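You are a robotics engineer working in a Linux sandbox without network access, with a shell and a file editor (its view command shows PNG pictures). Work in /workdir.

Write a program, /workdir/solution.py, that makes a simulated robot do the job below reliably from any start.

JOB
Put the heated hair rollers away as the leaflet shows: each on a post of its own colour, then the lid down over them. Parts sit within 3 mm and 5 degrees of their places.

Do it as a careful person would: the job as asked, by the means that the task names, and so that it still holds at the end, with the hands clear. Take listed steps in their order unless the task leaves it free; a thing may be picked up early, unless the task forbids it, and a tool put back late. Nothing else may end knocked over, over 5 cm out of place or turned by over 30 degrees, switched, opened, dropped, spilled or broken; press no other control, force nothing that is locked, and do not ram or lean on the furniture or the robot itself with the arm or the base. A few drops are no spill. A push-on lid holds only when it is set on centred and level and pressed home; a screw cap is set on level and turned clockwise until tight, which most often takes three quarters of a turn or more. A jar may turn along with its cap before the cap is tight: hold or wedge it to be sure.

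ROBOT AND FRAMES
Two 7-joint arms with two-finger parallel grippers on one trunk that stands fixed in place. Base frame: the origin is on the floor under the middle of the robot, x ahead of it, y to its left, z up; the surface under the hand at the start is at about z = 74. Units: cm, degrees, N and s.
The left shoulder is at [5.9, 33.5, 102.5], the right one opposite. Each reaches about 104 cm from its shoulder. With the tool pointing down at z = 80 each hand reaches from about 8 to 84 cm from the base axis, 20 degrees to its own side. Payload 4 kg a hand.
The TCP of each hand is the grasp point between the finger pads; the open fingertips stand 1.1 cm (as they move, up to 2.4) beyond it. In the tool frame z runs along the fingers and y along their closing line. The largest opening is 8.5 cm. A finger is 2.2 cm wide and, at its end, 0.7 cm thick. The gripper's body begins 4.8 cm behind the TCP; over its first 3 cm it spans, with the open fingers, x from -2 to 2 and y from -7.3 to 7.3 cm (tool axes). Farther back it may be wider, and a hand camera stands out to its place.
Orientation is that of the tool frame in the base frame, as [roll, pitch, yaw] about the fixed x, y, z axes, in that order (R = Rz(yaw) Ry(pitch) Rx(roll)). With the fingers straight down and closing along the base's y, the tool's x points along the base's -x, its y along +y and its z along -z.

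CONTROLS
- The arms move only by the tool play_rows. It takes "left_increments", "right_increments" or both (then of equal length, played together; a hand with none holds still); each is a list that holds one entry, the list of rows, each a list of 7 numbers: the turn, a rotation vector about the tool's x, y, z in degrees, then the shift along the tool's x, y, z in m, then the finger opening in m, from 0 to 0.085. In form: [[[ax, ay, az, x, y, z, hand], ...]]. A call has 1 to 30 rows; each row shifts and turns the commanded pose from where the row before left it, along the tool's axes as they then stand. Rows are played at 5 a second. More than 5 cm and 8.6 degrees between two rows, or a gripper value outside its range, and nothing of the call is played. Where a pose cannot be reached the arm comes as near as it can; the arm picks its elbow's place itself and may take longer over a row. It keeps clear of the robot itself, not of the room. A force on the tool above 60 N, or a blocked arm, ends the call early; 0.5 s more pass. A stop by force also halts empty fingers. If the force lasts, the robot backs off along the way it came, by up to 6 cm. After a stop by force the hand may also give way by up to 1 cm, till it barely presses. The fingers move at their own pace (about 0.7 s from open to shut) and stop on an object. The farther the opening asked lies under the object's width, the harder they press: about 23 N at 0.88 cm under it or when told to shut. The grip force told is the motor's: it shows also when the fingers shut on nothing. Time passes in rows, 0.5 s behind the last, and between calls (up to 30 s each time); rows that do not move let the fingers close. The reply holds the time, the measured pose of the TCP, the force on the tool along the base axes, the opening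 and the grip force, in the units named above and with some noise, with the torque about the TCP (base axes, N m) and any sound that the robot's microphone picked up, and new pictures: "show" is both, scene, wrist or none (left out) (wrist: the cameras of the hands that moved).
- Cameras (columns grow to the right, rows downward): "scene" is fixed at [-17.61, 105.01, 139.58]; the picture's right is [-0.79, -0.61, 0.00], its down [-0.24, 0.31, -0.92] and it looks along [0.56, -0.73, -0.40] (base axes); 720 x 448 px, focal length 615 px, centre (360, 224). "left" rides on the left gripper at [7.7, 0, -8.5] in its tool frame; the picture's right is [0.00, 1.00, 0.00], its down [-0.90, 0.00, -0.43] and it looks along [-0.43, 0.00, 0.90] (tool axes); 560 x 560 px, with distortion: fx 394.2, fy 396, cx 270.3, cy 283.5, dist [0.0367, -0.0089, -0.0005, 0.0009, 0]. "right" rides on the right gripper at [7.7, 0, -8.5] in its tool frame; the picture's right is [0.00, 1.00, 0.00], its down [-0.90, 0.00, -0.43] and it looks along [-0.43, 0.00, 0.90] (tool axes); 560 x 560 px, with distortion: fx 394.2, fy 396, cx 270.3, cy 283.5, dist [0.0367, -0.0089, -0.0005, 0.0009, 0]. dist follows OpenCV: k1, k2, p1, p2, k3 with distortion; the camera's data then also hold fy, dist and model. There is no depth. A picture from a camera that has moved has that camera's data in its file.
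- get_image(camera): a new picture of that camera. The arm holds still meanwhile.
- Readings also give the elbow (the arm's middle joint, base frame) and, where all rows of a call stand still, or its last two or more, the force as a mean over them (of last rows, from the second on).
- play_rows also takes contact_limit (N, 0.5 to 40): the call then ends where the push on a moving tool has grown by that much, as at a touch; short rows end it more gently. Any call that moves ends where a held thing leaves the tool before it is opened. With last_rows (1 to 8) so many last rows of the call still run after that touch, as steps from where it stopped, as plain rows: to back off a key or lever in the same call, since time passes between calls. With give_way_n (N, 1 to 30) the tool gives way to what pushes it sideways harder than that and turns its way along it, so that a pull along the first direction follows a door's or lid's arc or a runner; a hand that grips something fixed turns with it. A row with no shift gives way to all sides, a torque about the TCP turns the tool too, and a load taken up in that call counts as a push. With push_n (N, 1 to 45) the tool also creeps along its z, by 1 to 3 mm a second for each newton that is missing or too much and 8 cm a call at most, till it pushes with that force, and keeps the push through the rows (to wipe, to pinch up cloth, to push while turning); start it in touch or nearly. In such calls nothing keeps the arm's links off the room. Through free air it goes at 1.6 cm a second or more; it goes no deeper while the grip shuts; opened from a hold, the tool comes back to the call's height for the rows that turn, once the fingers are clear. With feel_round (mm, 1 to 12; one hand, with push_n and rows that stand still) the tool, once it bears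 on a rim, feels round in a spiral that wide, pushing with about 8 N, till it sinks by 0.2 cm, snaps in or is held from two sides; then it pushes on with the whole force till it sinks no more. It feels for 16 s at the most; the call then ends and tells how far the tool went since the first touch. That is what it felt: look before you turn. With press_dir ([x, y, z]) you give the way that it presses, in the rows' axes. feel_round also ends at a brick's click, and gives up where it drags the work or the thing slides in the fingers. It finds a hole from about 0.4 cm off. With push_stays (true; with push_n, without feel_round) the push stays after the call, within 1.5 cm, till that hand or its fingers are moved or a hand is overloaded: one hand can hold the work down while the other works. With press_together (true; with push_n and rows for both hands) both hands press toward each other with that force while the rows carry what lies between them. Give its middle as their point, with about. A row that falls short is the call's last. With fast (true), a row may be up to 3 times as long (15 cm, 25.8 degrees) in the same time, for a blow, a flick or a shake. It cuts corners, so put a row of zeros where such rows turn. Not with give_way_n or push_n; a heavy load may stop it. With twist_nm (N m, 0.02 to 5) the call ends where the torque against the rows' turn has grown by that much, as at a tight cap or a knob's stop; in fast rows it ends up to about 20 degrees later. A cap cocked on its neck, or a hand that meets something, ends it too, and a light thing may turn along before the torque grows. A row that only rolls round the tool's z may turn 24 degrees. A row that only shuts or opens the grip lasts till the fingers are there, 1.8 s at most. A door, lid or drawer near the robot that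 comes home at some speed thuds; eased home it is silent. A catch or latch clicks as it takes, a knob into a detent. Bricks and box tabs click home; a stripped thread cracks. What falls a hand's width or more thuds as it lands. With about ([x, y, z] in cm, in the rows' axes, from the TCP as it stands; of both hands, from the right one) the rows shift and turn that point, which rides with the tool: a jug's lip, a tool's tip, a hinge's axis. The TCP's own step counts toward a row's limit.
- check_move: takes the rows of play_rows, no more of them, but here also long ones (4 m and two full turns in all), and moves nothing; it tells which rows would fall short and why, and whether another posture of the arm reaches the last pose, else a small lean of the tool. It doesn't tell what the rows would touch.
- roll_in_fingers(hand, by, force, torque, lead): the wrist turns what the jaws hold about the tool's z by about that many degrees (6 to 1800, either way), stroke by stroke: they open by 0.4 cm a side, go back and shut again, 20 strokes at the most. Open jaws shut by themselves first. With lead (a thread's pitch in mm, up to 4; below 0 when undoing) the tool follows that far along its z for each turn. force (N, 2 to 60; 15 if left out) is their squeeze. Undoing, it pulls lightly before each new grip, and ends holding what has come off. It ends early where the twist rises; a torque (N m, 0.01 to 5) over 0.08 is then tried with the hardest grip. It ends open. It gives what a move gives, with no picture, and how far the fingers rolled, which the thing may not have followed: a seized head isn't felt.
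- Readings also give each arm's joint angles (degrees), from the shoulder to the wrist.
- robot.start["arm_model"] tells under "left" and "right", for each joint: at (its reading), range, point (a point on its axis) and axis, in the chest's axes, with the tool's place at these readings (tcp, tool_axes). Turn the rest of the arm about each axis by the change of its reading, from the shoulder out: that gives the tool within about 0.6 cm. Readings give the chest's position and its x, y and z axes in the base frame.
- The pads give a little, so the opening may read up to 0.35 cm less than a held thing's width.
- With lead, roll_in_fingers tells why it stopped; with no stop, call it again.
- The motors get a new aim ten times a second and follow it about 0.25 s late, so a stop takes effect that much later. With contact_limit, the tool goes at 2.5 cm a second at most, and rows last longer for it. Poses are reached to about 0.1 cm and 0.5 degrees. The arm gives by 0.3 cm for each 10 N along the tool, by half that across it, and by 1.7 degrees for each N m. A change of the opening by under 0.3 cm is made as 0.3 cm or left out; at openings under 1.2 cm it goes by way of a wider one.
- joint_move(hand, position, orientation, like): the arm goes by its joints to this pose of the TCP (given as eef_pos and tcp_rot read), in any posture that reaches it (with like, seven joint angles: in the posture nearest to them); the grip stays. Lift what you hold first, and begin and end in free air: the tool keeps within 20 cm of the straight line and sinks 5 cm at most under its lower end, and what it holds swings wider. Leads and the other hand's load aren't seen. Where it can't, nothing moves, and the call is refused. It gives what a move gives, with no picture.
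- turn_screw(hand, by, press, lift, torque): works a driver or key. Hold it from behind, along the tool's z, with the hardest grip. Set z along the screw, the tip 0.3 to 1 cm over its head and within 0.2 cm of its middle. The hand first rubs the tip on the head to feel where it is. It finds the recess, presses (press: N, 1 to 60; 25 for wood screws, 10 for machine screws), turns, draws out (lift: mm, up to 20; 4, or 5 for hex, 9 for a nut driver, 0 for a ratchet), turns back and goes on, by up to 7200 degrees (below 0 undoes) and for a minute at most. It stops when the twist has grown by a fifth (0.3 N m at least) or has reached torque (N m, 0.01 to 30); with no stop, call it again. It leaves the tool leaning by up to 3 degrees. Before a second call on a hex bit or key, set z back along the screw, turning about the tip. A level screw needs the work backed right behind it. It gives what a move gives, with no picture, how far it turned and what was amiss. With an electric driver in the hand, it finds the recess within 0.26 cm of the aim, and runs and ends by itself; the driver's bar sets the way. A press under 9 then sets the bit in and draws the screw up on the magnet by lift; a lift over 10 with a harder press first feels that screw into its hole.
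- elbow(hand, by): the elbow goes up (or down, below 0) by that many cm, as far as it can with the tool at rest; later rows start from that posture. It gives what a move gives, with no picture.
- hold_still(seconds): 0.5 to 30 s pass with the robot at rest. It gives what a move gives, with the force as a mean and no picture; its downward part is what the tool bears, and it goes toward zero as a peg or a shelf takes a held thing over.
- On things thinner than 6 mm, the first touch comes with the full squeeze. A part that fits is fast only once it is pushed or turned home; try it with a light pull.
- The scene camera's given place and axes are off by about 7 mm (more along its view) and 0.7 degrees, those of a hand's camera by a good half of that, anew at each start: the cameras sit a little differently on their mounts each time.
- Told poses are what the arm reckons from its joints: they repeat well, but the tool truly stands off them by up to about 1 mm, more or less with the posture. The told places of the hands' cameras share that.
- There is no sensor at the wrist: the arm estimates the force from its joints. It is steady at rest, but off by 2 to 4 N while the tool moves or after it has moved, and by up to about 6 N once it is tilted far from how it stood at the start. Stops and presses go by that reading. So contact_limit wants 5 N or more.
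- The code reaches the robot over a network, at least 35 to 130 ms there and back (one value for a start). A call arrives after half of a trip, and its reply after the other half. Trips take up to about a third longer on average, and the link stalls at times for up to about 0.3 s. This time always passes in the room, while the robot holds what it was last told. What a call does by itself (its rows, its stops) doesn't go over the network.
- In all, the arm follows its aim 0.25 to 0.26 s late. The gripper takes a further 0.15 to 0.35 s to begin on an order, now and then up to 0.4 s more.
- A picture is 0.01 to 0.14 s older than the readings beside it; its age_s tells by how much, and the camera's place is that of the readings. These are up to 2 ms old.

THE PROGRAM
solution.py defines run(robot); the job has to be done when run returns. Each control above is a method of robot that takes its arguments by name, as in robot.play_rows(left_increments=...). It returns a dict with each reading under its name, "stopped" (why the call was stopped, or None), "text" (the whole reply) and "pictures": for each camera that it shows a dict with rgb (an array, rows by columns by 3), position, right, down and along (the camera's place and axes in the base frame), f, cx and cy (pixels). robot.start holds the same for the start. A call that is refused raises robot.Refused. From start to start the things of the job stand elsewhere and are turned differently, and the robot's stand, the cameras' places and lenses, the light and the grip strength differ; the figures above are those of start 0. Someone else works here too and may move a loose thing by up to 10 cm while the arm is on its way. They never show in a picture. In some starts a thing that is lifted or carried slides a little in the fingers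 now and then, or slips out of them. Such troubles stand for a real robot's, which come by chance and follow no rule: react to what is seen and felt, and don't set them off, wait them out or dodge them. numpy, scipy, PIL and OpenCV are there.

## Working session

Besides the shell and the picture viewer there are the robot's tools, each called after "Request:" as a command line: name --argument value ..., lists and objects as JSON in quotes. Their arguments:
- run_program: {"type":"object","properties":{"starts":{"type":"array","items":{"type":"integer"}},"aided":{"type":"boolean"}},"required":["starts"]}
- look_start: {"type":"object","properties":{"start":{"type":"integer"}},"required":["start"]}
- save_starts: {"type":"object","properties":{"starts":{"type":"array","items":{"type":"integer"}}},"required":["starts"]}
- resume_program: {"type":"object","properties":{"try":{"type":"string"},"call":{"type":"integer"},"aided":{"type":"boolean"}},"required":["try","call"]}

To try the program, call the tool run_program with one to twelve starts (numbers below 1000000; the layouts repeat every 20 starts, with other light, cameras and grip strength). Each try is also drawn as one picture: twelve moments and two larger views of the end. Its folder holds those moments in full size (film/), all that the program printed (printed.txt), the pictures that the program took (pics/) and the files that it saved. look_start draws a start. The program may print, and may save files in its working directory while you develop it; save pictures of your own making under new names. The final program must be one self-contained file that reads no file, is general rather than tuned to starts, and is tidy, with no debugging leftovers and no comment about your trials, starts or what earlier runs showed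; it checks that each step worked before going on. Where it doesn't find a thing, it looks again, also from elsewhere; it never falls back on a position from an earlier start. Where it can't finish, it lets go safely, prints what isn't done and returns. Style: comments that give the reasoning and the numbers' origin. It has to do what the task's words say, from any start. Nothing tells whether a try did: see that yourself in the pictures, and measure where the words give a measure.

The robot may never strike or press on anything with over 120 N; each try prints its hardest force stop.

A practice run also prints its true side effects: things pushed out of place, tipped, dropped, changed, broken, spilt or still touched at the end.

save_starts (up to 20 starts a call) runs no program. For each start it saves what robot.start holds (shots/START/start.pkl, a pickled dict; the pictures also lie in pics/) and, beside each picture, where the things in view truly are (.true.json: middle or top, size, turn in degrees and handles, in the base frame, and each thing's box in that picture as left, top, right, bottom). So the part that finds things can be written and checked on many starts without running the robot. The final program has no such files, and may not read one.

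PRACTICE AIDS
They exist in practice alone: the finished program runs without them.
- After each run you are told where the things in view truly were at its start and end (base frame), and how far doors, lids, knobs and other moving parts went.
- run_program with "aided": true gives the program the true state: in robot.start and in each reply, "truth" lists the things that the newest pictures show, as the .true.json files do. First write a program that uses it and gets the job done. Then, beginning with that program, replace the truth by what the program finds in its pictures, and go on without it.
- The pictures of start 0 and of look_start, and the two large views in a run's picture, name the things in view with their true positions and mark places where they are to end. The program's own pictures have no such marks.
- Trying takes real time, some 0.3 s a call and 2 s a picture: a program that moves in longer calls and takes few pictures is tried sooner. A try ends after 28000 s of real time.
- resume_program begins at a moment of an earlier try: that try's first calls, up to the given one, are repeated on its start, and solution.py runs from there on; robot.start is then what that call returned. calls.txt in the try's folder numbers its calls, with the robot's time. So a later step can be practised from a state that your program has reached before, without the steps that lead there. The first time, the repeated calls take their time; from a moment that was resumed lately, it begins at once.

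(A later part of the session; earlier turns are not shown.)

View /workdir/view/a.jpg

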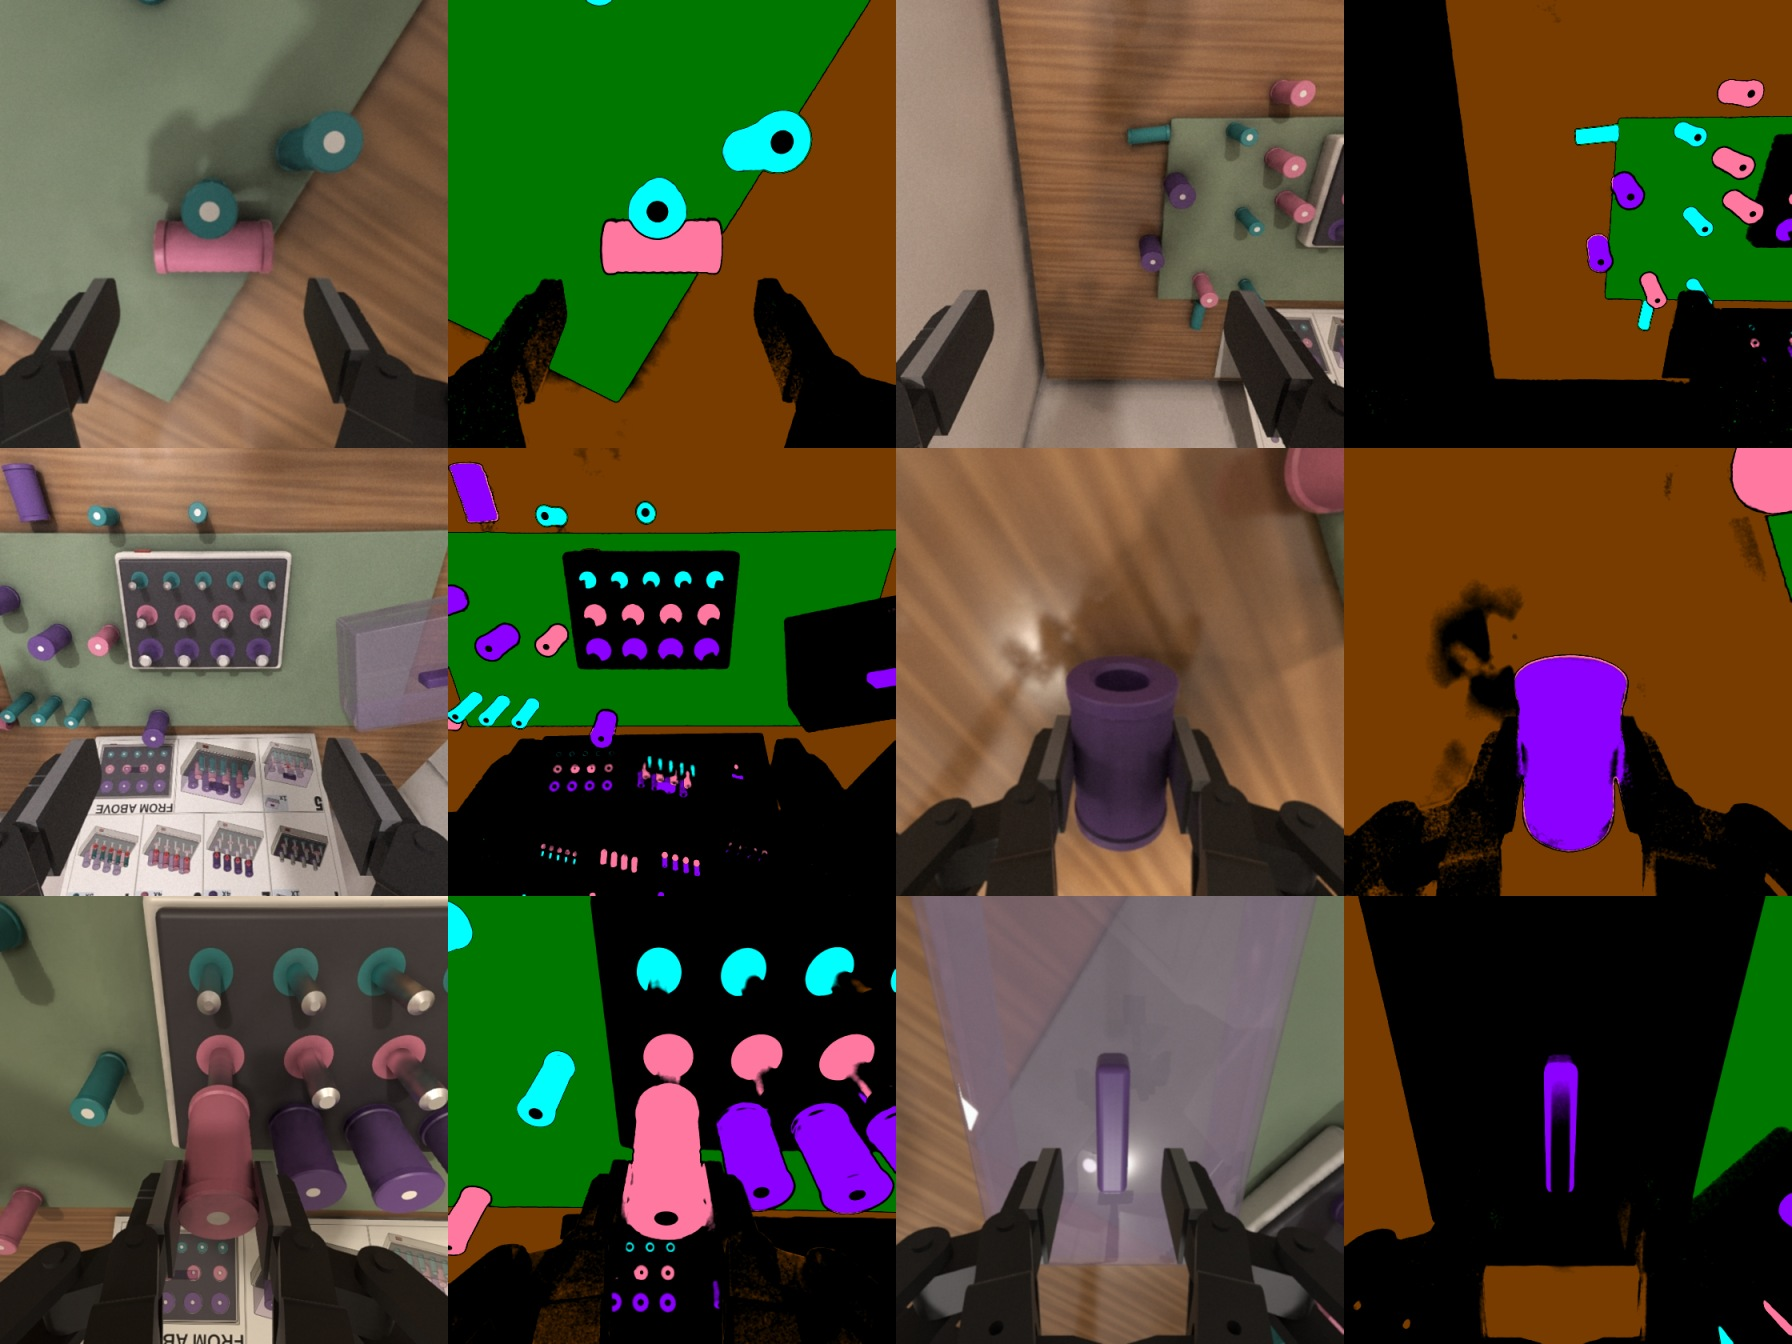

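```bash
cd /workdir && ls -la . src dev && cat src/a_head.py src/b_geometry.py
```

```text
.:
total 80
drwxr-xr-x  9 agent agent  4096 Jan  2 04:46 .
drwxr-xr-x 22 root  root   4096 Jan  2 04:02 ..
drwxr-xr-x  2 agent agent  4096 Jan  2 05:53 dev
drwxr-xr-x  2 agent agent  4096 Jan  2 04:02 pics
drwxr-xr-x 17 agent agent  4096 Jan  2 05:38 runs
drwxr-xr-x 22 agent agent  4096 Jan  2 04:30 shots
-rw-r--r--  1 agent agent 44425 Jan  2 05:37 solution.py
drwxr-xr-x  2 agent agent  4096 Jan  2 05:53 src
drwxr-xr-x  3 agent agent  4096 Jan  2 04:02 start0
drwxr-xr-x  2 agent agent  4096 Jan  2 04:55 view

dev:
total 128
drwxr-xr-x 2 agent agent 4096 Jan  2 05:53 .
drwxr-xr-x 9 agent agent 4096 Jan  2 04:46 ..
-rw-r--r-- 1 agent agent 8523 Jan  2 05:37 aided_job.py
-rw-r--r-- 1 agent agent 3249 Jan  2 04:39 arm.py
-rw-r--r-- 1 agent agent 7494 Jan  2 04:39 base.py
-rw-r--r-- 1 agent agent 1158 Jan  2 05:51 c1.py
-rw-r--r-- 1 agent agent  480 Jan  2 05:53 c2.py
-rw-r--r-- 1 agent agent  614 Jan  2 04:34 cams.py
-rw-r--r-- 1 agent agent 4972 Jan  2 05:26 fake.py
-rw-r--r-- 1 agent agent  292 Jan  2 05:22 fk.sh
-rw-r--r-- 1 agent agent  615 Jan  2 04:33 grid.py
-rw-r--r-- 1 agent agent 1732 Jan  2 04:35 kin.py
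-rw-r--r-- 1 agent agent 1787 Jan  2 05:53 lab.py
-rw-r--r-- 1 agent agent  564 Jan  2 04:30 mont.py
-rw-r--r-- 1 agent agent 1305 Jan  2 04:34 ortho.py
-rw-r--r-- 1 agent agent  572 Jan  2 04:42 sh.py
-rw-r--r-- 1 agent agent  643 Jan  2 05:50 sh2.py
-rw-r--r-- 1 agent agent  823 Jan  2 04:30 summ.py
-rw-r--r-- 1 agent agent  716 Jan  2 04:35 t1.py
-rw-r--r-- 1 agent agent  857 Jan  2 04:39 t2.py
-rw-r--r-- 1 agent agent 1347 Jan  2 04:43 t3.py
-rw-r--r-- 1 agent agent 3290 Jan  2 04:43 t4.py
-rw-r--r-- 1 agent agent 1086 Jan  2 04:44 t5.py
-rw-r--r-- 1 agent agent 1148 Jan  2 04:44 t6.py
-rw-r--r-- 1 agent agent 1037 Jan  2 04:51 t7.py
-rw-r--r-- 1 agent agent 2074 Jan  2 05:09 t8.py
-rw-r--r-- 1 agent agent  776 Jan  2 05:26 t9.py
-rw-r--r-- 1 agent agent 3863 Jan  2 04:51 v1.py

src:
total 68
drwxr-xr-x 2 agent agent  4096 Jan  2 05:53 .
drwxr-xr-x 9 agent agent  4096 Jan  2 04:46 ..
-rw-r--r-- 1 agent agent  2158 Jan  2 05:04 a_head.py
-rw-r--r-- 1 agent agent  5264 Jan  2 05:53 b_geometry.py
-rw-r--r-- 1 agent agent  5904 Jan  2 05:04 c_arm.py
-rw-r--r-- 1 agent agent  4924 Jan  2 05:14 d_world.py
-rw-r--r-- 1 agent agent  8453 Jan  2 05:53 e_vision.py
-rw-r--r-- 1 agent agent 11632 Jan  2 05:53 f_hand.py
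-rw-r--r-- 1 agent agent  6201 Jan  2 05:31 g_plan.py
"""Puts the heated hair rollers away in the leaflet's order: purple, pink, teal, then the lid.

Everything is found with the two hand cameras, by fitting the known shapes to the edges in the
pictures. Each thing is measured again just before it is gripped, and once more in the fingers
just before it is set down, so a thing that has been moved or has slid is followed.
Lengths are in cm, angles in degrees, forces in N, places in the base frame.
"""
from collections import namedtuple
from functools import lru_cache
from itertools import islice

import cv2
import numpy as np
from scipy.optimize import least_squares
from scipy.spatial.transform import Rotation

# Sizes of the things, triangulated from close pictures; boxes are given as x, y, z.
TABLE = 74.0                            # the working height that the task gives
TABLE_FRONT, TABLE_BACK = 42.0, 39.0    # from the board's middle to the table's front edge and to the back wall
SIDE_WALL, SIDE_WALL_FRONT = 58.5, 33.0  # from the board's middle to the wall on the right and to its front end
BOARD = np.array([33.0, 70.0, 1.0])
LEAFLET_WIDTH, LEAFLET_LENGTH, LEAFLET_LEAN, LEAFLET_GAP = 42.3, 29.9, 29.5, 2.0
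HEATER = np.array([17.2, 24.4, 4.2])    # x points from the teal row to the purple one
DECK = np.array([16.0, 23.1])           # the dark plate that carries the posts; the lid fits round it
LEDGE = 3.4                             # height of the white rim that the lid rests on
POST = 4.6
LENGTH, DOT = 6.2, 0.36                 # of every roller; radius of the white dot on its closed end
LID = np.array([16.8, 23.8, 8.6])
HANDLE = np.array([1.5, 6.0, 2.0])
CLEAR = TABLE + 13.0                    # 1.4 cm over the tallest thing, the lid's handle

# In the leaflet's order. hue is the direction of (ln R/G, ln B/G) as seen from grey.
Kind = namedtuple("Kind", "name radius post_radius row pitch count hue")
KINDS = (Kind("purple", 1.90, 0.9, 4.93, 5.525, 4, 64),
         Kind("pink", 1.50, 0.7, -0.51, 5.525, 4, 21),
         Kind("teal", 1.15, 0.5, -5.44, 4.42, 5, 180))


class Mishap(Exception):
    """A step did not work; the hand is made free and the job is planned anew."""


# ---------------------------------------------------------------- geometry

X, Y, Z = np.eye(3)
DOWN = np.diag([-1.0, 1.0, -1.0])       # the tool pointing down and closing along y


def norm(v):
    return np.linalg.norm(v, axis=-1)


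def unit(v):
    return v / np.maximum(norm(v), 1e-9)[..., None]


def wrap(degrees, period=360):
    return (degrees + period / 2) % period - period / 2


def heading(v):
    return np.degrees(np.arctan2(v[..., 1], v[..., 0]))


def angle(a, b):
    return np.degrees(np.arctan2(norm(np.cross(a, b)), (a * b).sum(-1)))


def turns(axis, degrees):
    """Rotation matrices about a unit axis, for one angle or an array of them."""
    a = np.radians(np.asarray(degrees, float))[..., None, None]
    k = np.cross(np.eye(3), axis)
    return np.eye(3) + np.sin(a) * k + (1 - np.cos(a)) * (k @ k)


def swing(a, b, share=1.0):
    """The shortest turn from direction a to direction b, or a share of it."""
    return turns(unit(np.cross(a, b)), share * angle(a, b))


def circle(count):
    """Points on the unit circle in the xy plane."""
    return turns(Z, np.arange(count) * 360 / count) @ X


def grid(*axes):
    return np.stack(np.meshgrid(*axes, indexing="ij"), -1).reshape(-1, len(axes))


class Pose:
    """Places p with axes R (in columns), one or an array. a @ b chains them, a(points) maps points."""

    def __init__(self, p=(0.0, 0.0, 0.0), R=np.eye(3)):
        shape = np.broadcast_shapes(np.shape(p)[:-1], np.shape(R)[:-2])
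        self.p = np.broadcast_to(np.asarray(p, float), shape + (3,))
        self.R = np.broadcast_to(R, shape + (3, 3))
        self.x, self.y, self.z = self.R[..., 0], self.R[..., 1], self.R[..., 2]

    def __matmul__(self, other):
        return Pose(self.p + (self.R @ other.p[..., None])[..., 0], self.R @ other.R)

    def __call__(self, points):
        return points @ self.R.swapaxes(-1, -2) + (self.p if self.p.ndim == 1 else self.p[..., None, :])

    def __add__(self, shift):
        return Pose(self.p + shift, self.R)

    def __getitem__(self, index):
        return Pose(self.p[index], self.R[index])

    def __len__(self):
        return len(self.p)

    def __bool__(self):
        return self.p.size > 0

    def inverse(self):
        return Pose(-(self.p[..., None, :] @ self.R)[..., 0, :], self.R.swapaxes(-1, -2))

    def raised_to(self, z):
        return self + np.maximum(0.0, z - self.p[..., 2:]) * Z


def join(*poses):
    return Pose(np.vstack([a.p.reshape(-1, 3) for a in poses]), np.vstack([a.R.reshape(-1, 3, 3) for a in poses]))


def nudge(six):
    """The small motion made of a shift and a rotation vector."""
    return Pose(six[:3], Rotation.from_rotvec(six[3:], degrees=True).as_matrix())


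def line(a, b, long_way=False, step=3.5):
    """Poses from a (left out) to b, within the limits of a row (5 cm, 8.6 degrees). The tool's z
    swings the short way while the tool rolls about it, so it never leans more than at the ends."""
    rest = (swing(a.z, b.z) @ a.R).T @ b.R
    roll = heading(rest[:, 0])
    roll -= long_way * np.copysign(360, roll)
    count = int(max(norm(b.p - a.p) / step, np.hypot(roll, angle(a.z, b.z)) / 7)) + 1
    share = np.arange(1, count + 1) / count
    return Pose(a.p + share[:, None] * (b.p - a.p), swing(a.z, b.z, share) @ a.R @ turns(Z, share * roll))


class Solid:
    """A box or, if round, a cylinder about its z axis; the pose is that of its middle."""

    def __init__(self, pose, size, round=False):
        self.pose, self.half, self.round = pose, np.asarray(size, float) / 2, round

    def distance(self, points):
        """From the surface; below 0 inside."""
        q = np.abs((points - self.pose.p) @ self.pose.R)
        if self.round:
            gaps = np.hypot(q[..., 0], q[..., 1]) - self.half[0], q[..., 2] - self.half[2]
        else:
            gaps = np.moveaxis(q - self.half, -1, 0)
        return np.sqrt(sum(np.maximum(g, 0) ** 2 for g in gaps)) + np.minimum(np.max(gaps, 0), 0)

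    def hides(self, eye, points, grow=0.0):
        """Whether the sight line from eye to each point passes through the solid grown by so much."""
        o, d, half = (eye - self.pose.p) @ self.pose.R, (points - eye) @ self.pose.R + 1e-9, self.half + grow
        ends = np.stack([(-half - o) / d, (half - o) / d])
        enter, leave = ends.min(0).max(-1), ends.max(0).min(-1)
        hit = (enter < leave) & (leave > 0) & (enter < 1)
        if self.round:
            nearest = np.clip(-(d[..., :2] @ o[:2]) / (d[..., :2] ** 2).sum(-1), enter, np.minimum(leave, 1))
            hit &= norm(o[:2] + nearest[..., None] * d[..., :2]) < half[0]
        return hit

    def skin(self, spacing):
        """Points on the surface."""
        axes = [np.linspace(-h, h, int(2 * h / spacing) + 2) for h in self.half]
        if self.round:
            return self.pose((circle(12) * self.half[0] + axes[2][:, None, None] * Z).reshape(-1, 3))
        points = grid(*axes)
        return self.pose(points[(np.abs(points) > self.half - 1e-6).any(1)])


def box(low, high, frame=Pose()):
    return Solid(frame @ Pose(np.add(low, high) / 2), np.abs(np.subtract(high, low)))


def rod(a, b, radius):
    return Solid(Pose((a + b) / 2, swing(Z, b - a)), (2 * radius, 2 * radius, norm(b - a)), round=True)
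```

```bash
cd /workdir && cat src/c_arm.py src/d_world.py
```

```text
# ---------------------------------------------------------------- the robot's shape and joints

def finger_tip(opening):
    """How far the fingertips stand beyond the TCP: the fingers swing back as they open."""
    return np.interp(opening, [2.3, 3.8, 5.0, 6.5, 8.5], [2.4, 2.3, 2.1, 1.8, 1.15])


def jaw_boxes(opening):
    """What the hand's own camera sees of it, in the tool frame: (box, gap to keep from other things).
    The sizes are the task's, filled in from pictures that one hand took of the other."""
    inner, tip = opening / 2, finger_tip(opening)
    parts = [(box((-2, -7.4, -9.5), (2, 7.4, -4.6)), 0.8)]
    for side in (-1, 1):
        parts += [(box((-1.1, side * inner, tip - 0.65), (1.1, side * (inner + 0.7), tip)), 0.15),
                  (box((-1.1, side * inner, tip - 3.9), (1.1, side * (inner + 1.35), tip - 0.65)), 0.15),
                  (box((-1.4, side * inner, tip - 7.0), (1.4, side * (inner + 3.3), tip - 3.9)), 0.4)]
    return parts


@lru_cache(maxsize=None)
def hand_points(opening):
    """Points on the whole hand in the tool frame, and the gap that each is to keep."""
    parts = jaw_boxes(opening) + [(rod(-18 * Z, -7 * Z, 3.9), 1.0),                    # body
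                                  (box((-5.6, -1.8, -13), (-3, 1.8, -8)), 1.0),        # plug
                                  (box((3.5, -2.5, -12.5), (10, 2.5, -7.5)), 1.2),     # camera
                                  (box((3.5, -5.5, -18), (9, 5.5, -15)), 1.5)]         # wrist module
    skins = [solid.skin(0.5 + 1.8 * gap) for solid, gap in parts]
    return np.vstack(skins), np.concatenate([np.full(len(s), gap) for s, (_, gap) in zip(skins, parts)])


class Arm:
    """Kinematics from robot.start["arm_model"]; q holds one posture in each row."""

    def __init__(self, start, name):
        model = start["arm_model"][name]
        self.points = np.add(model["point"], start["chest position"])
        self.axes = unit(np.array(model["axis"]))
        self.tool = Pose(np.add(model["tcp"], start["chest position"]), np.array(model["tool_axes"]).T)
        self.low, self.high = np.array(model["range"]).T
        # Kept as it is with all joints at 0, where the arm stands straight up.
        points, axes, tool = self.forward(-np.array([model["at"]]))
        self.points, self.axes, self.tool = points[0], axes[0], tool[0]
        self.shoulder = np.append(self.points[0, :2], self.points[1, 2])
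        self.upper, self.fore, self.hand = np.diff([*self.points[[1, 3, 5], 2], self.tool.p[2]])

    def forward(self, q):
        """The joints' places and axes, and the tool's pose."""
        R, shift = np.broadcast_to(np.eye(3), (len(q), 3, 3)), np.zeros((len(q), 3))
        points, axes = [], []
        for point, axis, degrees in zip(self.points, self.axes, q.T):
            points.append(R @ point + shift)
            axes.append(R @ axis)
            R = R @ turns(axis, degrees)
            shift = points[-1] - R @ point
        return np.stack(points, 1), np.stack(axes, 1), Pose(shift, R) @ self.tool

    def stretch(self, tool):
        """The distance from shoulder to wrist, as a share of the straight arm's."""
        return norm(tool.p - self.hand * tool.z - self.shoulder) / (self.upper + self.fore)

    def follow(self, q, tool):
        """The least change of the joints that brings the tool there, which is how rows move the arm.
        Lengths count in units of 30 cm, about the hand's, so that they weigh like radians."""
        for _ in range(2):
            points, axes, now = self.forward(q)
            J = np.concatenate([np.cross(axes, now.p[:, None] - points) / 30, axes], 2)
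            error = np.hstack([(tool.p - now.p) / 30, Rotation.from_matrix(tool.R @ now.R.swapaxes(1, 2)).as_rotvec()])
            q = q + np.degrees(J @ np.linalg.solve(J.swapaxes(1, 2) @ J + 1e-4 * np.eye(6), error[..., None]))[..., 0]
        return q

    def rough_postures(self, tool, swivel, bend):
        """Postures, good to 2 degrees, with the elbow swung by swivel off its highest place and the
        wrist bent the way of bend's sign. Tool poses or swivels may come as arrays."""
        span = tool.p - self.hand * tool.z - self.shoulder
        length, n = norm(span)[..., None], unit(span)
        along = np.clip((length ** 2 + self.upper ** 2 - self.fore ** 2) / (2 * length), -self.upper, self.upper)
        up, swivel = unit(Z - n[..., 2:] * n), np.radians(swivel)[..., None]
        upper = along * n + np.sqrt(self.upper ** 2 - along ** 2) * (np.cos(swivel) * up + np.sin(swivel) * np.cross(up, n))
        q1, q2 = heading(upper), angle(upper, Z)
        A = turns(Z, q1) @ turns(Y, q2)
        fore = np.einsum("nji,nj->ni", A, span - upper)
        q3, q4 = heading(fore), angle(fore, Z)
        W = (A @ turns(Z, q3) @ turns(Y, q4)).swapaxes(1, 2) @ tool.R @ self.tool.R.T
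        q5, q6, q7 = heading(W[..., 2]), angle(W[..., 2], Z), 180 - heading(W[:, 2])
        q = np.stack([q1, q2, q3, q4, q5, q6, q7], 1) * np.round(self.axes[:, 1] + self.axes[:, 2])
        return wrap(np.where(q[:, [5]] * bend < 0, q * [1, 1, 1, 1, 1, -1, 1] + [0, 0, 0, 0, 180, 0, 180], q))

    def postures(self, tool):
        """Postures for one tool pose: the elbow up to 60 degrees off its highest place, the wrist bent either way."""
        if not 0.33 < self.stretch(tool) < 0.99:
            return np.zeros((0, 7))
        return self.follow(np.vstack([self.rough_postures(tool, np.arange(-60, 61, 15), bend) for bend in (1, -1)]), tool)

    def freedom(self, q):
        """Degrees left to the nearest joint limit; the elbow's limit is the nearly straight arm."""
        return np.minimum(q - self.low, self.high - q).min(-1)

    def links(self, q):
        """Shoulder, elbow, wrist and the back of the gripper."""
        points, _, tool = self.forward(q)
        return points[:, 1], points[:, 3], points[:, 5], tool.p - 18 * tool.z


# ---------------------------------------------------------------- what stands where

class Roller:
    """Its pose is that of its middle, with z toward the closed end."""

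    def __init__(self, kind, pose):
        self.kind, self.pose = kind, pose
        self.end_proof = 0.0        # evidence that z does point to the closed end

    def solid(self):
        return Solid(self.pose, (2 * self.kind.radius, 2 * self.kind.radius, LENGTH), round=True)

    def upright(self):
        return self.pose.z[2] > 0.7


class Post:
    """place is the foot of the post in the heater's frame."""

    def __init__(self, kind, index):
        self.kind, self.filled = kind, False
        self.place = np.array([kind.row, (index - (kind.count - 1) / 2) * kind.pitch, HEATER[2]])

    def seat(self, heater):
        return heater @ Pose(self.place + LENGTH / 2 * Z)

    def solid(self, heater):
        if self.filled:
            return Roller(self.kind, self.seat(heater)).solid()
        return rod(heater(self.place), heater(self.place + POST * Z), self.kind.post_radius)


def lying(direction):
    """The axes of a roller on its side whose closed end points that way (degrees); x is up."""
    return turns(Z, direction) @ np.array([Z, -Y, X]).T


def block(size, frame):
    """A box that stands on the frame's origin."""
    return Solid(frame @ Pose(size[2] / 2 * Z), size)


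def lid_solids(lid):
    return [block(LID, lid), block(HANDLE, lid @ Pose(LID[2] * Z))]


class World:
    """Board, heater and lid are given by the middle of their undersides, the leaflet by its span in y."""

    def __init__(self):
        self.board = self.leaflet = self.heater = self.lid = None
        self.posts = [Post(kind, i) for kind in KINDS for i in range(kind.count)]
        self.loose = []

    def free_posts(self, kind):
        return [post for post in self.posts if post.kind is kind and not post.filled]

    def off_board(self, points):
        """How far outside the board's outline, below 0 on it."""
        return (np.abs(points - self.board.p) - BOARD / 2)[..., :2].max(-1)

    def surface(self, points):
        return TABLE + BOARD[2] * (self.off_board(points) < 0)

    def furniture(self):
        """The board has its fixed place on the table, so it also tells where the walls are."""
        x, y, _ = self.board.p
        foot = Pose((x + BOARD[0] / 2 + LEAFLET_GAP, 0, TABLE), turns(Y, LEAFLET_LEAN))
        return [box((x - TABLE_FRONT, -200, 0), (200, 200, TABLE)), block(BOARD, self.board),
                box((0, self.leaflet[0], 0), (20, self.leaflet[1], LEAFLET_LENGTH), foot),
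                box((x + TABLE_BACK, -200, 0), (200, 200, 250)),
                box((x - SIDE_WALL_FRONT, -200, 0), (200, y - SIDE_WALL, 250))]

    def things(self, but=None):
        solids = [roller.solid() for roller in self.loose if roller is not but]
        if self.heater is not None:
            solids += [block(HEATER, self.heater)] + [post.solid(self.heater) for post in self.posts]
        return solids + (lid_solids(self.lid) if self.lid is not None else [])

    def crowding(self, tools, opening, but=None):
        """A cost for each tool pose that grows as the hand nears things; endless where a gap is not kept."""
        points, gaps = hand_points(opening)
        points = tools(points)
        owner, index = np.nonzero(points[..., 2] < CLEAR + 1)
        low, cost = points[owner, index], np.zeros(len(tools))
        slacks = [(solid.distance(points) / gaps).min(1) for solid in self.furniture()]
        for solid in self.things(but):
            near = np.abs(low - solid.pose.p).max(1) < norm(solid.half) + 1.5
            slacks.append(np.full(len(tools), np.inf))
            np.minimum.at(slacks[-1], owner[near], solid.distance(low[near]) / gaps[index[near]])
        for slack in slacks:
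            cost += np.where(slack < 1, np.inf, 8 * np.maximum(0, 1 / np.maximum(slack, 1) - 1 / 8))
        return cost

    def free_spots(self, shoulder):
        """Bare, flat places in easy reach of that shoulder, the best first and at least 7 cm apart."""
        x, y, _ = self.board.p
        spots = grid(np.arange(x - TABLE_FRONT + 14, x + 12, 1.5), np.arange(y - 42, y + 42, 1.5), [0.0])
        spots[:, 2] = self.surface(spots)
        room = np.min([solid.distance(spots + 3 * Z) for solid in self.things()], 0)
        reach = norm((spots - shoulder)[:, :2])
        # 4.5 cm keep a lying roller off the board's edge and leave the fingers room round it.
        good = (np.abs(self.off_board(spots)) > 4.5) & (room > 4.5) & (36 < reach) & (reach < 66)
        merit = np.minimum(room, 9) - np.abs(spots[:, 1] - y + 8) / 12 - np.abs(spots[:, 0] - x + 20) / 10
        chosen = []
        for spot in spots[good][np.argsort(-merit[good])]:
            if all(norm(spot - other) > 7 for other in chosen):
                chosen.append(spot)
        return np.reshape(chosen, (-1, 3))
```

```bash
cd /workdir && cat src/e_vision.py
```

```text
# ---------------------------------------------------------------- pictures

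# Hue (the direction of (ln R/G, ln B/G) as seen from grey), half its spread, and the saturations
# between which a pixel comes to count. From colour histograms; the lid's tint stays under 0.3.
COLOURS = {"purple": (63, 20, 0.28, 0.42), "pink": (19, 22, 0.20, 0.32), "teal": (180, 22, 0.25, 0.42),
           "wood": (-53, 20, 0.15, 0.25), "green": (-125, 25, 0.10, 0.17)}
GREEN = np.array([-0.135, -0.19])       # the board's (ln R/G, ln B/G) in white light

# A convex patch of a thing. Its colour ends at its outline; with sign -1 it is a hole in that colour.
Part = namedtuple("Part", "corners colour sign", defaults=[1])
Edges = namedtuple("Edges", "view points normals pixels")
Fit = namedtuple("Fit", "pose matched quality")     # outline points that lie on an edge; their share of those in sight


def ramp(value, low, high):
    return np.clip((value - low) / (high - low), 0, 1)


def sample(image, pixels):
    """The image between its pixels; 0 outside it."""
    flat = pixels.reshape(-1, 2).astype(np.float32)
    rows = np.resize(flat, (len(flat) // 256 + 1, 256, 2))      # remap takes no list of over 32767
    values = cv2.remap(image, rows, None, cv2.INTER_LINEAR).reshape(-1, *image.shape[2:])
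    return values[:len(flat)].reshape(pixels.shape[:-1] + image.shape[2:])


class View:
    """A picture from a hand's camera, sorted into the known colours."""

    def __init__(self, picture, hand):
        self.hand, self.tool, self.picture = hand, hand.pose, picture
        self.told = Pose(picture["position"], np.array([picture[axis] for axis in ("right", "down", "along")]).T)
        self.robot = ([Solid(self.tool @ solid.pose, 2 * solid.half) for solid, _ in jaw_boxes(hand.width)]
                      + hand.other.body(hand.other.q))
        self.rgb = cv2.GaussianBlur(picture["rgb"].astype(np.float32), (0, 0), 0.8)
        self.bright = self.rgb.max(2)
        chroma = np.log((self.rgb[..., ::2] + 4) / (self.rgb[..., 1:2] + 4))    # the 4 calms the noise in the dark
        red, blue = chroma[..., 0], chroma[..., 1]
        # Each camera has its own cast. It is read off the board, the one thing that is greenish under any of them.
        greenish = (-0.25 < red) & (red < 0.12) & (blue < -0.12) & (red + blue < -0.15) & (self.bright > 60)
        if greenish.sum() > hand.green_seen:
            hand.green_seen, hand.cast = greenish.sum(), np.median(chroma[greenish], 0) - GREEN
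        chroma = (chroma - hand.cast).astype(np.float32)
        hue, self.saturation = heading(chroma), norm(chroma)
        self.like = {name: ramp(np.abs(wrap(hue - middle)), spread + 5, spread - 5) * ramp(self.saturation, low, high)
                     * ramp(self.bright, 14, 26) for name, (middle, spread, low, high) in COLOURS.items()}
        self.bare = self.like["wood"] + self.like["green"]

    def camera(self):
        return self.told @ self.hand.mount

    def pixels(self, points, camera=None):
        local = (camera or self.camera()).inverse()(points)
        depth = np.maximum(local[..., 2], 0.5)
        # Clipped well outside the picture, where the lens model would fold back.
        x, y = np.clip(local[..., 0] / depth, -1.5, 1.5), np.clip(local[..., 1] / depth, -1.5, 1.5)
        k1, k2, p1, p2, k3 = self.picture["dist"]
        r2 = x * x + y * y
        gain = 1 + r2 * (k1 + r2 * (k2 + r2 * k3)) + 2 * p1 * y + 2 * p2 * x
        return np.stack([self.picture["cx"] + self.picture["f"] * (x * gain + p2 * r2),
                         self.picture["cy"] + self.picture["fy"] * (y * gain + p1 * r2)], -1)

    def at(self, image, points):
        return sample(image, self.pixels(points))

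    def sees(self, points, blockers=()):
        """Which points are in the picture and not behind the robot or one of the blockers."""
        pixels, eye = self.pixels(points), self.camera().p
        seen = ((pixels > 6) & (pixels < np.array(self.bright.shape[::-1]) - 7)).all(-1)
        for solid in self.robot + list(blockers):
            if seen.any():
                seen[seen] = ~solid.hides(eye, points[seen], 0.1)
        return seen

    def blank(self, image, points, margin=5):
        """Sets the image to 0 within the outline of the points and so many pixels round it."""
        hull = cv2.convexHull(np.round(self.pixels(points)).astype(np.int32))
        cv2.fillConvexPoly(image, hull, 0)
        cv2.polylines(image, [hull], True, 0, 2 * margin)

    def outline(self, pose, corners):
        """Points about 5 pixels apart on the outline of a convex part, in its own frame, and the outward normals."""
        pixels = self.pixels(pose(corners))
        first = cv2.convexHull(pixels.astype(np.float32), returnPoints=False)[:, 0]
        second = np.roll(first, -1)
        counts = np.minimum(norm(pixels[second] - pixels[first]) // 5 + 1, 60).astype(int)
        share = np.concatenate([(np.arange(count) + 0.5) / count for count in counts])[:, None]
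        first, second = np.repeat(first, counts), np.repeat(second, counts)
        along = unit(pixels[second] - pixels[first])
        return corners[first] + share * (corners[second] - corners[first]), along[:, ::-1] * [1, -1]

    def edges(self, pose, parts, blockers, reach):
        """Along each normal of the parts' outlines, the strongest edge within reach (pixels) at which the
        colour changes the right way. Also how many outline points are in sight and could show one."""
        found, in_sight = [], 0
        offsets = np.arange(-reach - 2.5, reach + 2.6, 0.5)
        middle = offsets[5:-5]
        for part in parts:
            points, normals = self.outline(pose, part.corners)
            seen = self.sees(pose(points), blockers)
            points, normals = points[seen], normals[seen]
            pixels = self.pixels(pose(points))
            lines = pixels[:, None] + offsets[:, None] * normals[:, None]
            like, rgb = sample(self.like[part.colour], lines), sample(self.rgb, lines)
            drop = part.sign * (like[:, :-10] - like[:, 10:])
            slope = norm(rgb[:, 7:-3] - rgb[:, 3:-7])
            best = (slope * ramp(drop, 0.2, 0.7) / (1 + (middle / reach) ** 2)).argmax(1)
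            rows = np.arange(len(best))
            peak = np.maximum(slope - 0.6 * slope[rows, best, None], 0) * (np.abs(middle - middle[best, None]) < 2.1)
            shift = peak @ middle / (peak.sum(1) + 1e-6)
            good = drop[rows, best] > 0.4
            found.append((points[good], normals[good], (pixels + shift[:, None] * normals)[good]))
            in_sight += np.where(good | (like.min(1, initial=1) < 0.5), 1, 0.3).sum()
        return Edges(self, *map(np.vstack, zip(*found))), in_sight


def misfit(edges, pose, mount):
    """In pixels, across the outline."""
    pixels = edges.view.pixels(pose(edges.points), edges.view.told @ mount)
    return ((pixels - edges.pixels) * edges.normals).sum(1)


def solve(residuals, x, sigma, weight, scale):
    """A robust least-squares step from x, for unknowns that are 0 give or take sigma.
    Residuals well over scale (pixels) belong to other edges and lose their say."""
    sigma, r = np.asarray(sigma, float), residuals(x)
    J = np.stack([(residuals(x + 0.01 * step) - r) / 0.01 for step in np.diag(sigma)], 1)
    now, change = x / np.maximum(sigma, 1e-9), np.zeros(len(x))
    for width in scale * np.array([4, 2.5, 1.5, 1, 1, 1]):
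        w = weight / (1 + ((r + J @ change) / width) ** 2)
        change = -np.linalg.solve(J.T @ (w[:, None] * J) + np.eye(len(x)), J.T @ (w * r) + now)
    return x + change * sigma


def fit(view, parts, pose, sigma, blockers=(), reach=8):
    """Moves a thing until its parts' outlines lie on the picture's edges. sigma tells how far it may be
    off the given pose: along its own three axes, then about them."""
    x, mount = np.zeros(6), view.hand.mount
    for within in (reach, (reach + 3) / 2, 3):
        edges, in_sight = view.edges(pose @ nudge(x), parts, blockers, within)
        if len(edges.points) < 8:
            return Fit(pose, 0, 0.0)
        # Neighbouring points err alike: together they count as 20 measurements that are good to half a pixel.
        x = solve(lambda x: misfit(edges, pose @ nudge(x), mount), x, sigma, 80 / len(edges.points), within / 4)
    matched = (np.abs(misfit(edges, pose @ nudge(x), mount)) < 1.3).sum()
    return Fit(pose @ nudge(x), matched, matched / in_sight)
```

```bash
cd /workdir && cat src/f_hand.py
```

```text
# ---------------------------------------------------------------- moving a hand

def backed_off(tool):
    """10 cm away from a grip, up and back in the plane of the fingers; from there the camera sees the thing."""
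    return tool + 5 * (unit(Z - tool.y[2] * tool.y) - tool.z)


class Hand:
    """One arm. Rows are steps from the commanded pose, so that pose is kept here as aim."""

    def __init__(self, robot, name, world):
        self.robot, self.name, self.world = robot, name, world
        self.arm = Arm(robot.start, name)
        self.side = np.sign(self.arm.shoulder[1])
        self.trunk = [box((-40, -18, 0), (12, 18, 200)), rod(self.arm.shoulder * [1, 1, 0], self.arm.shoulder, 6.0)]
        self.read(robot.start)
        self.aim, self.opening = self.pose, 8.5
        self.load = []              # solids in the tool frame
        self.mount = Pose()         # the camera's true pose in its told one
        self.cast, self.green_seen = np.array([0.08, -0.04]), 3000     # a usual colour cast, till more of the board is seen
        self.other = None
        self.dice = np.random.default_rng(0)

    # ---- the robot's controls

    def read(self, reply):
        rot = Rotation.from_euler("xyz", reply[self.name + "_tcp_rot"], degrees=True)
        self.pose = Pose(reply[self.name + "_eef_pos"], rot.as_matrix())
        self.q = np.array([reply[self.name + "_joint angles"]], float)
        self.width = reply[self.name + "_opening"]

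    def play(self, path, **stops):
        """Runs through the poses; False if the robot ended the move early."""
        steps = join(self.aim, path)[:-1].inverse() @ join(path)
        rows = np.column_stack([Rotation.from_matrix(np.array(steps.R)).as_rotvec(degrees=True), steps.p / 100,
                                np.full(len(steps), self.opening / 100)])
        for first in range(0, len(rows), 30):
            reply = self.robot.play_rows(**{self.name + "_increments": [rows[first:first + 30].tolist()]}, **stops)
            self.read(reply)
            if reply["stopped"] or "out of reach" in reply["text"]:
                self.aim = self.pose
                return False
        self.aim = join(path)[-1]
        return True

    def set_jaws(self, opening):
        if opening != self.opening:
            self.opening = opening
            self.play(self.aim)

    def joint_move(self, q):
        tool = self.arm.forward(q[None])[2][0]
        angles = Rotation.from_matrix(np.array(tool.R)).as_euler("xyz", degrees=True)
        reply = self.robot.joint_move(hand=self.name, position=tool.p.tolist(), orientation=angles.tolist(), like=q.tolist())
        self.read(reply)
        self.aim = self.pose if reply["stopped"] else tool
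        return not reply["stopped"]

    # ---- keeping clear

    def body(self, q, grow=0.0):
        """This arm as obstacles for the other one."""
        shoulder, elbow, wrist, back = (point[0] for point in self.arm.links(q))
        return [rod(shoulder, elbow + 6 * unit(elbow - shoulder), 6.0 + grow), rod(elbow, wrist, 6.0 + grow),
                rod(wrist, back, 5.5 + grow), box(np.array([-6, -7.5, -18]) - grow, np.array([10, 7.5, 2.5]) + grow,
                                                  self.arm.forward(q)[2][0])]

    def outline(self):
        """Points on the hand and its load, in the tool frame."""
        return np.vstack([hand_points(round(self.width, 1))[0]] + [solid.skin(1.5) for solid in self.load])

    def lifted(self, tools, extra=0.0):
        """The tool poses, raised until hand and load pass over everything on the table."""
        lowest = tools(self.outline())[..., 2].min(-1)
        return tools + np.maximum(0, CLEAR + extra - lowest)[..., None] * Z

    def arm_gaps(self, q, solids):
        """For each posture, the gaps round balls along the links: 6.5 cm in radius at the elbow, 4.7 at the wrist."""
        shoulder, elbow, wrist, back = self.arm.links(q)
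        balls = np.stack([a + share * (b - a) for a, b in ((shoulder, elbow), (elbow, wrist), (wrist, back))
                          for share in (0.4, 0.7, 1.0)], 1)
        radii = np.array([5.5, 5.5, 6.5, 5.5, 5.0, 4.7, 4.7, 4.7, 4.7])
        return np.min([solid.distance(balls) for solid in solids + self.trunk], 0) - radii

    def stands(self, tool):
        """The postures for a tool pose that are 15 degrees from the joints' ends, 3 cm from the room
        and 6 cm from the other arm where it parks."""
        q, parked = self.arm.postures(tool), self.other.body(self.other.rest_posture(), 3.0)
        if not len(q) or min(solid.distance(tool(hand_points(8.5)[0])).min() for solid in parked) < 3:
            return q[:0]
        solids = self.world.furniture() + self.world.things() + parked
        return q[(self.arm.freedom(q) > 15) & (self.arm_gaps(q, solids).min(1) > 3)]

    def safe(self, q, hand_too=True):
        """Whether along these postures the arm keeps 2 cm from everything and the hand 1 cm from the room.
        A part that starts nearer than that must only not get nearer."""
        solids = self.world.furniture() + self.other.body(self.other.q)
        gaps = self.arm_gaps(q, solids + self.world.things())
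        if (gaps < np.minimum(2.0, gaps[0] - 0.2)).any():
            return False
        if hand_too:
            points = self.arm.forward(q)[2](self.outline())
            gaps = np.min([solid.distance(points) for solid in solids + self.trunk], 0)
        return not hand_too or not (gaps < np.minimum(1.0, gaps[0] - 0.2)).any()

    def trace(self, q, *paths):
        """The postures that rows along the paths will lead to, or None if the arm cannot follow."""
        postures = [q]
        if paths:
            path = join(*paths)
            # 10 degrees from the joints' ends, since the forecast is good to a few.
            least = min(10, self.arm.freedom(q)[0] - 1)
            for i in range(len(path)):
                postures.append(self.arm.follow(postures[-1], path[i]))
                if (self.arm.stretch(path[i]) > 0.99 or self.arm.freedom(postures[-1])[0] < least
                        or np.abs(postures[-1] - postures[-2]).max() > 20):
                    return None
        return np.vstack(postures)

    def can_go_on(self, q, paths):
        postures = self.trace(q, *paths)
        return postures is not None and self.safe(postures, hand_too=False)

    # ---- ways through free air: up, over the things, down

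    def by_rows(self, goal, then):
        """Along a straight line, the wrist rolling either way round."""
        for extra in (0, 9):
            up, over = self.lifted(self.aim, extra), self.lifted(goal, extra)
            for long_way in (False, True):
                path = join(line(self.aim, up), self.lifted(line(up, over, long_way), extra), line(over, goal))
                postures = self.trace(self.q, path)
                if postures is not None and self.safe(postures) and self.can_go_on(postures[-1:], then):
                    return [(self.play, path)]
        return None

    def sweep(self, *corners):
        """Stops for joint moves along straight lines between the postures, or None if that is not safe."""
        q = np.vstack([np.linspace(a, b, 24, endpoint=False) for a, b in zip(corners, corners[1:])] + [corners[-1]])
        tools = self.arm.forward(q)[2]
        lowest = tools(self.outline())[..., 2].min(1)
        if lowest.min() < min(CLEAR, lowest[0]) - 0.7 or self.arm.freedom(q[1:]).min() < 2 or not self.safe(q):
            return None
        # joint_move allows 20 cm off the straight line and 5 cm under its lower end; shorter pieces keep to that.
        for span in (24, 12, 8, 4):
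            pieces = [tools.p[i:i + span + 1] for i in range(0, len(q) - 1, span)]
            if all(norm(p - np.linspace(p[0], p[-1], len(p))).max() < 15 and p[:, 2].min() > p[[0, -1], 2].min() - 3
                   for p in pieces):
                break
        return q[span::span]

    def by_joints(self, goal, then, detour=False):
        """Slower, but it chooses the posture: near the present one, far from the joints' ends, the elbow high.
        Where the straight sweep is not safe, sweeps by way of postures scattered round its middle are tried."""
        rises = [line(self.aim, self.lifted(self.aim, extra)) for extra in (4, 0)] + [join(self.aim)]
        rise = next((path for path in rises if self.can_go_on(self.q, [path])), rises[-1])
        first = self.trace(self.q, rise)
        first = self.q[0] if first is None else first[-1]
        ends = []
        for over in (self.lifted(goal, 4), self.lifted(goal)):
            q = self.stands(over)
            if len(q):
                merit = 3 * self.arm.freedom(q) + 25 * self.arm.links(q)[1][:, 2] - np.abs(q - first).sum(1)
                good = (end for end in q[np.argsort(-merit)] if self.can_go_on(end[None], [line(over, goal), *then]))
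                ends += islice(good, 3)
        for attempt in range(int(detour), 25):
            for end in ends:
                middle = (first + end) / 2 + self.dice.normal(0, 1, 7) * [15, 15, 20, 15, 15, 20, 0]
                stops = self.sweep(first, middle, end) if attempt else self.sweep(first, end)
                if stops is not None:
                    return [(self.play, rise)] + [(self.joint_move, q) for q in stops] + [(self.slide, goal)]
        return None

    def slide(self, goal, step=3.5, **stops):
        return self.play(line(self.aim, goal, step=step), **stops)

    def travel(self, goal, *then, rows=True):
        """Goes to the goal in a posture from which the paths then can follow; False if there is no safe way."""
        for attempt in range(4):
            steps = rows and self.by_rows(goal, then) or self.by_joints(goal, then, detour=attempt > 0)
            if not steps:
                break
            try:
                if all(move(argument) for move, argument in steps):
                    return True
                raise Mishap(f"the {self.name} arm was stopped on its way")
            except self.robot.Refused:
                pass                # the robot's own check found fault with a joint move: another way is sought
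        return False

    def rest_pose(self):
        """High and as far to its own side as the wall allows, out of the other arm's way and view."""
        y = max(self.arm.shoulder[1] + 22 * self.side, self.world.board.p[1] - SIDE_WALL + 14)
        return Pose((44, y, TABLE + 31), turns(Z, 100 * self.side) @ DOWN)

    def rest_posture(self):
        return self.arm.rough_postures(join(self.rest_pose()), 0, 1)

    def park(self):
        if norm(self.aim.p - self.rest_pose().p) > 1 and not self.travel(self.rest_pose(), rows=False):
            raise Mishap(f"the {self.name} arm finds no way to the side")

    def choices(self, tools, costs):
        """The tool poses that this arm can take, also backed off and raised, as (cost, index), the cheapest first.
        A nearly straight arm follows badly; long turns of the joints and nearness to their ends cost too."""
        high = tools.raised_to(CLEAR + 7)
        stretch = np.maximum(self.arm.stretch(tools), self.arm.stretch(high))
        q = self.arm.rough_postures(tools, 0, self.q[0, 5])
        costs = (costs + np.where(stretch > 0.985, np.inf, 60 * np.maximum(0, stretch - 0.93))
                 + np.abs(q - self.q).max(1) / 150 + np.maximum(0, 40 - self.arm.freedom(q)) / 20)
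        for i in np.argsort(costs)[:np.isfinite(costs).sum()]:
            if all(len(self.stands(tool)) for tool in (tools[i], high[i], backed_off(tools[i]).raised_to(CLEAR + 3))):
                yield costs[i], i
```

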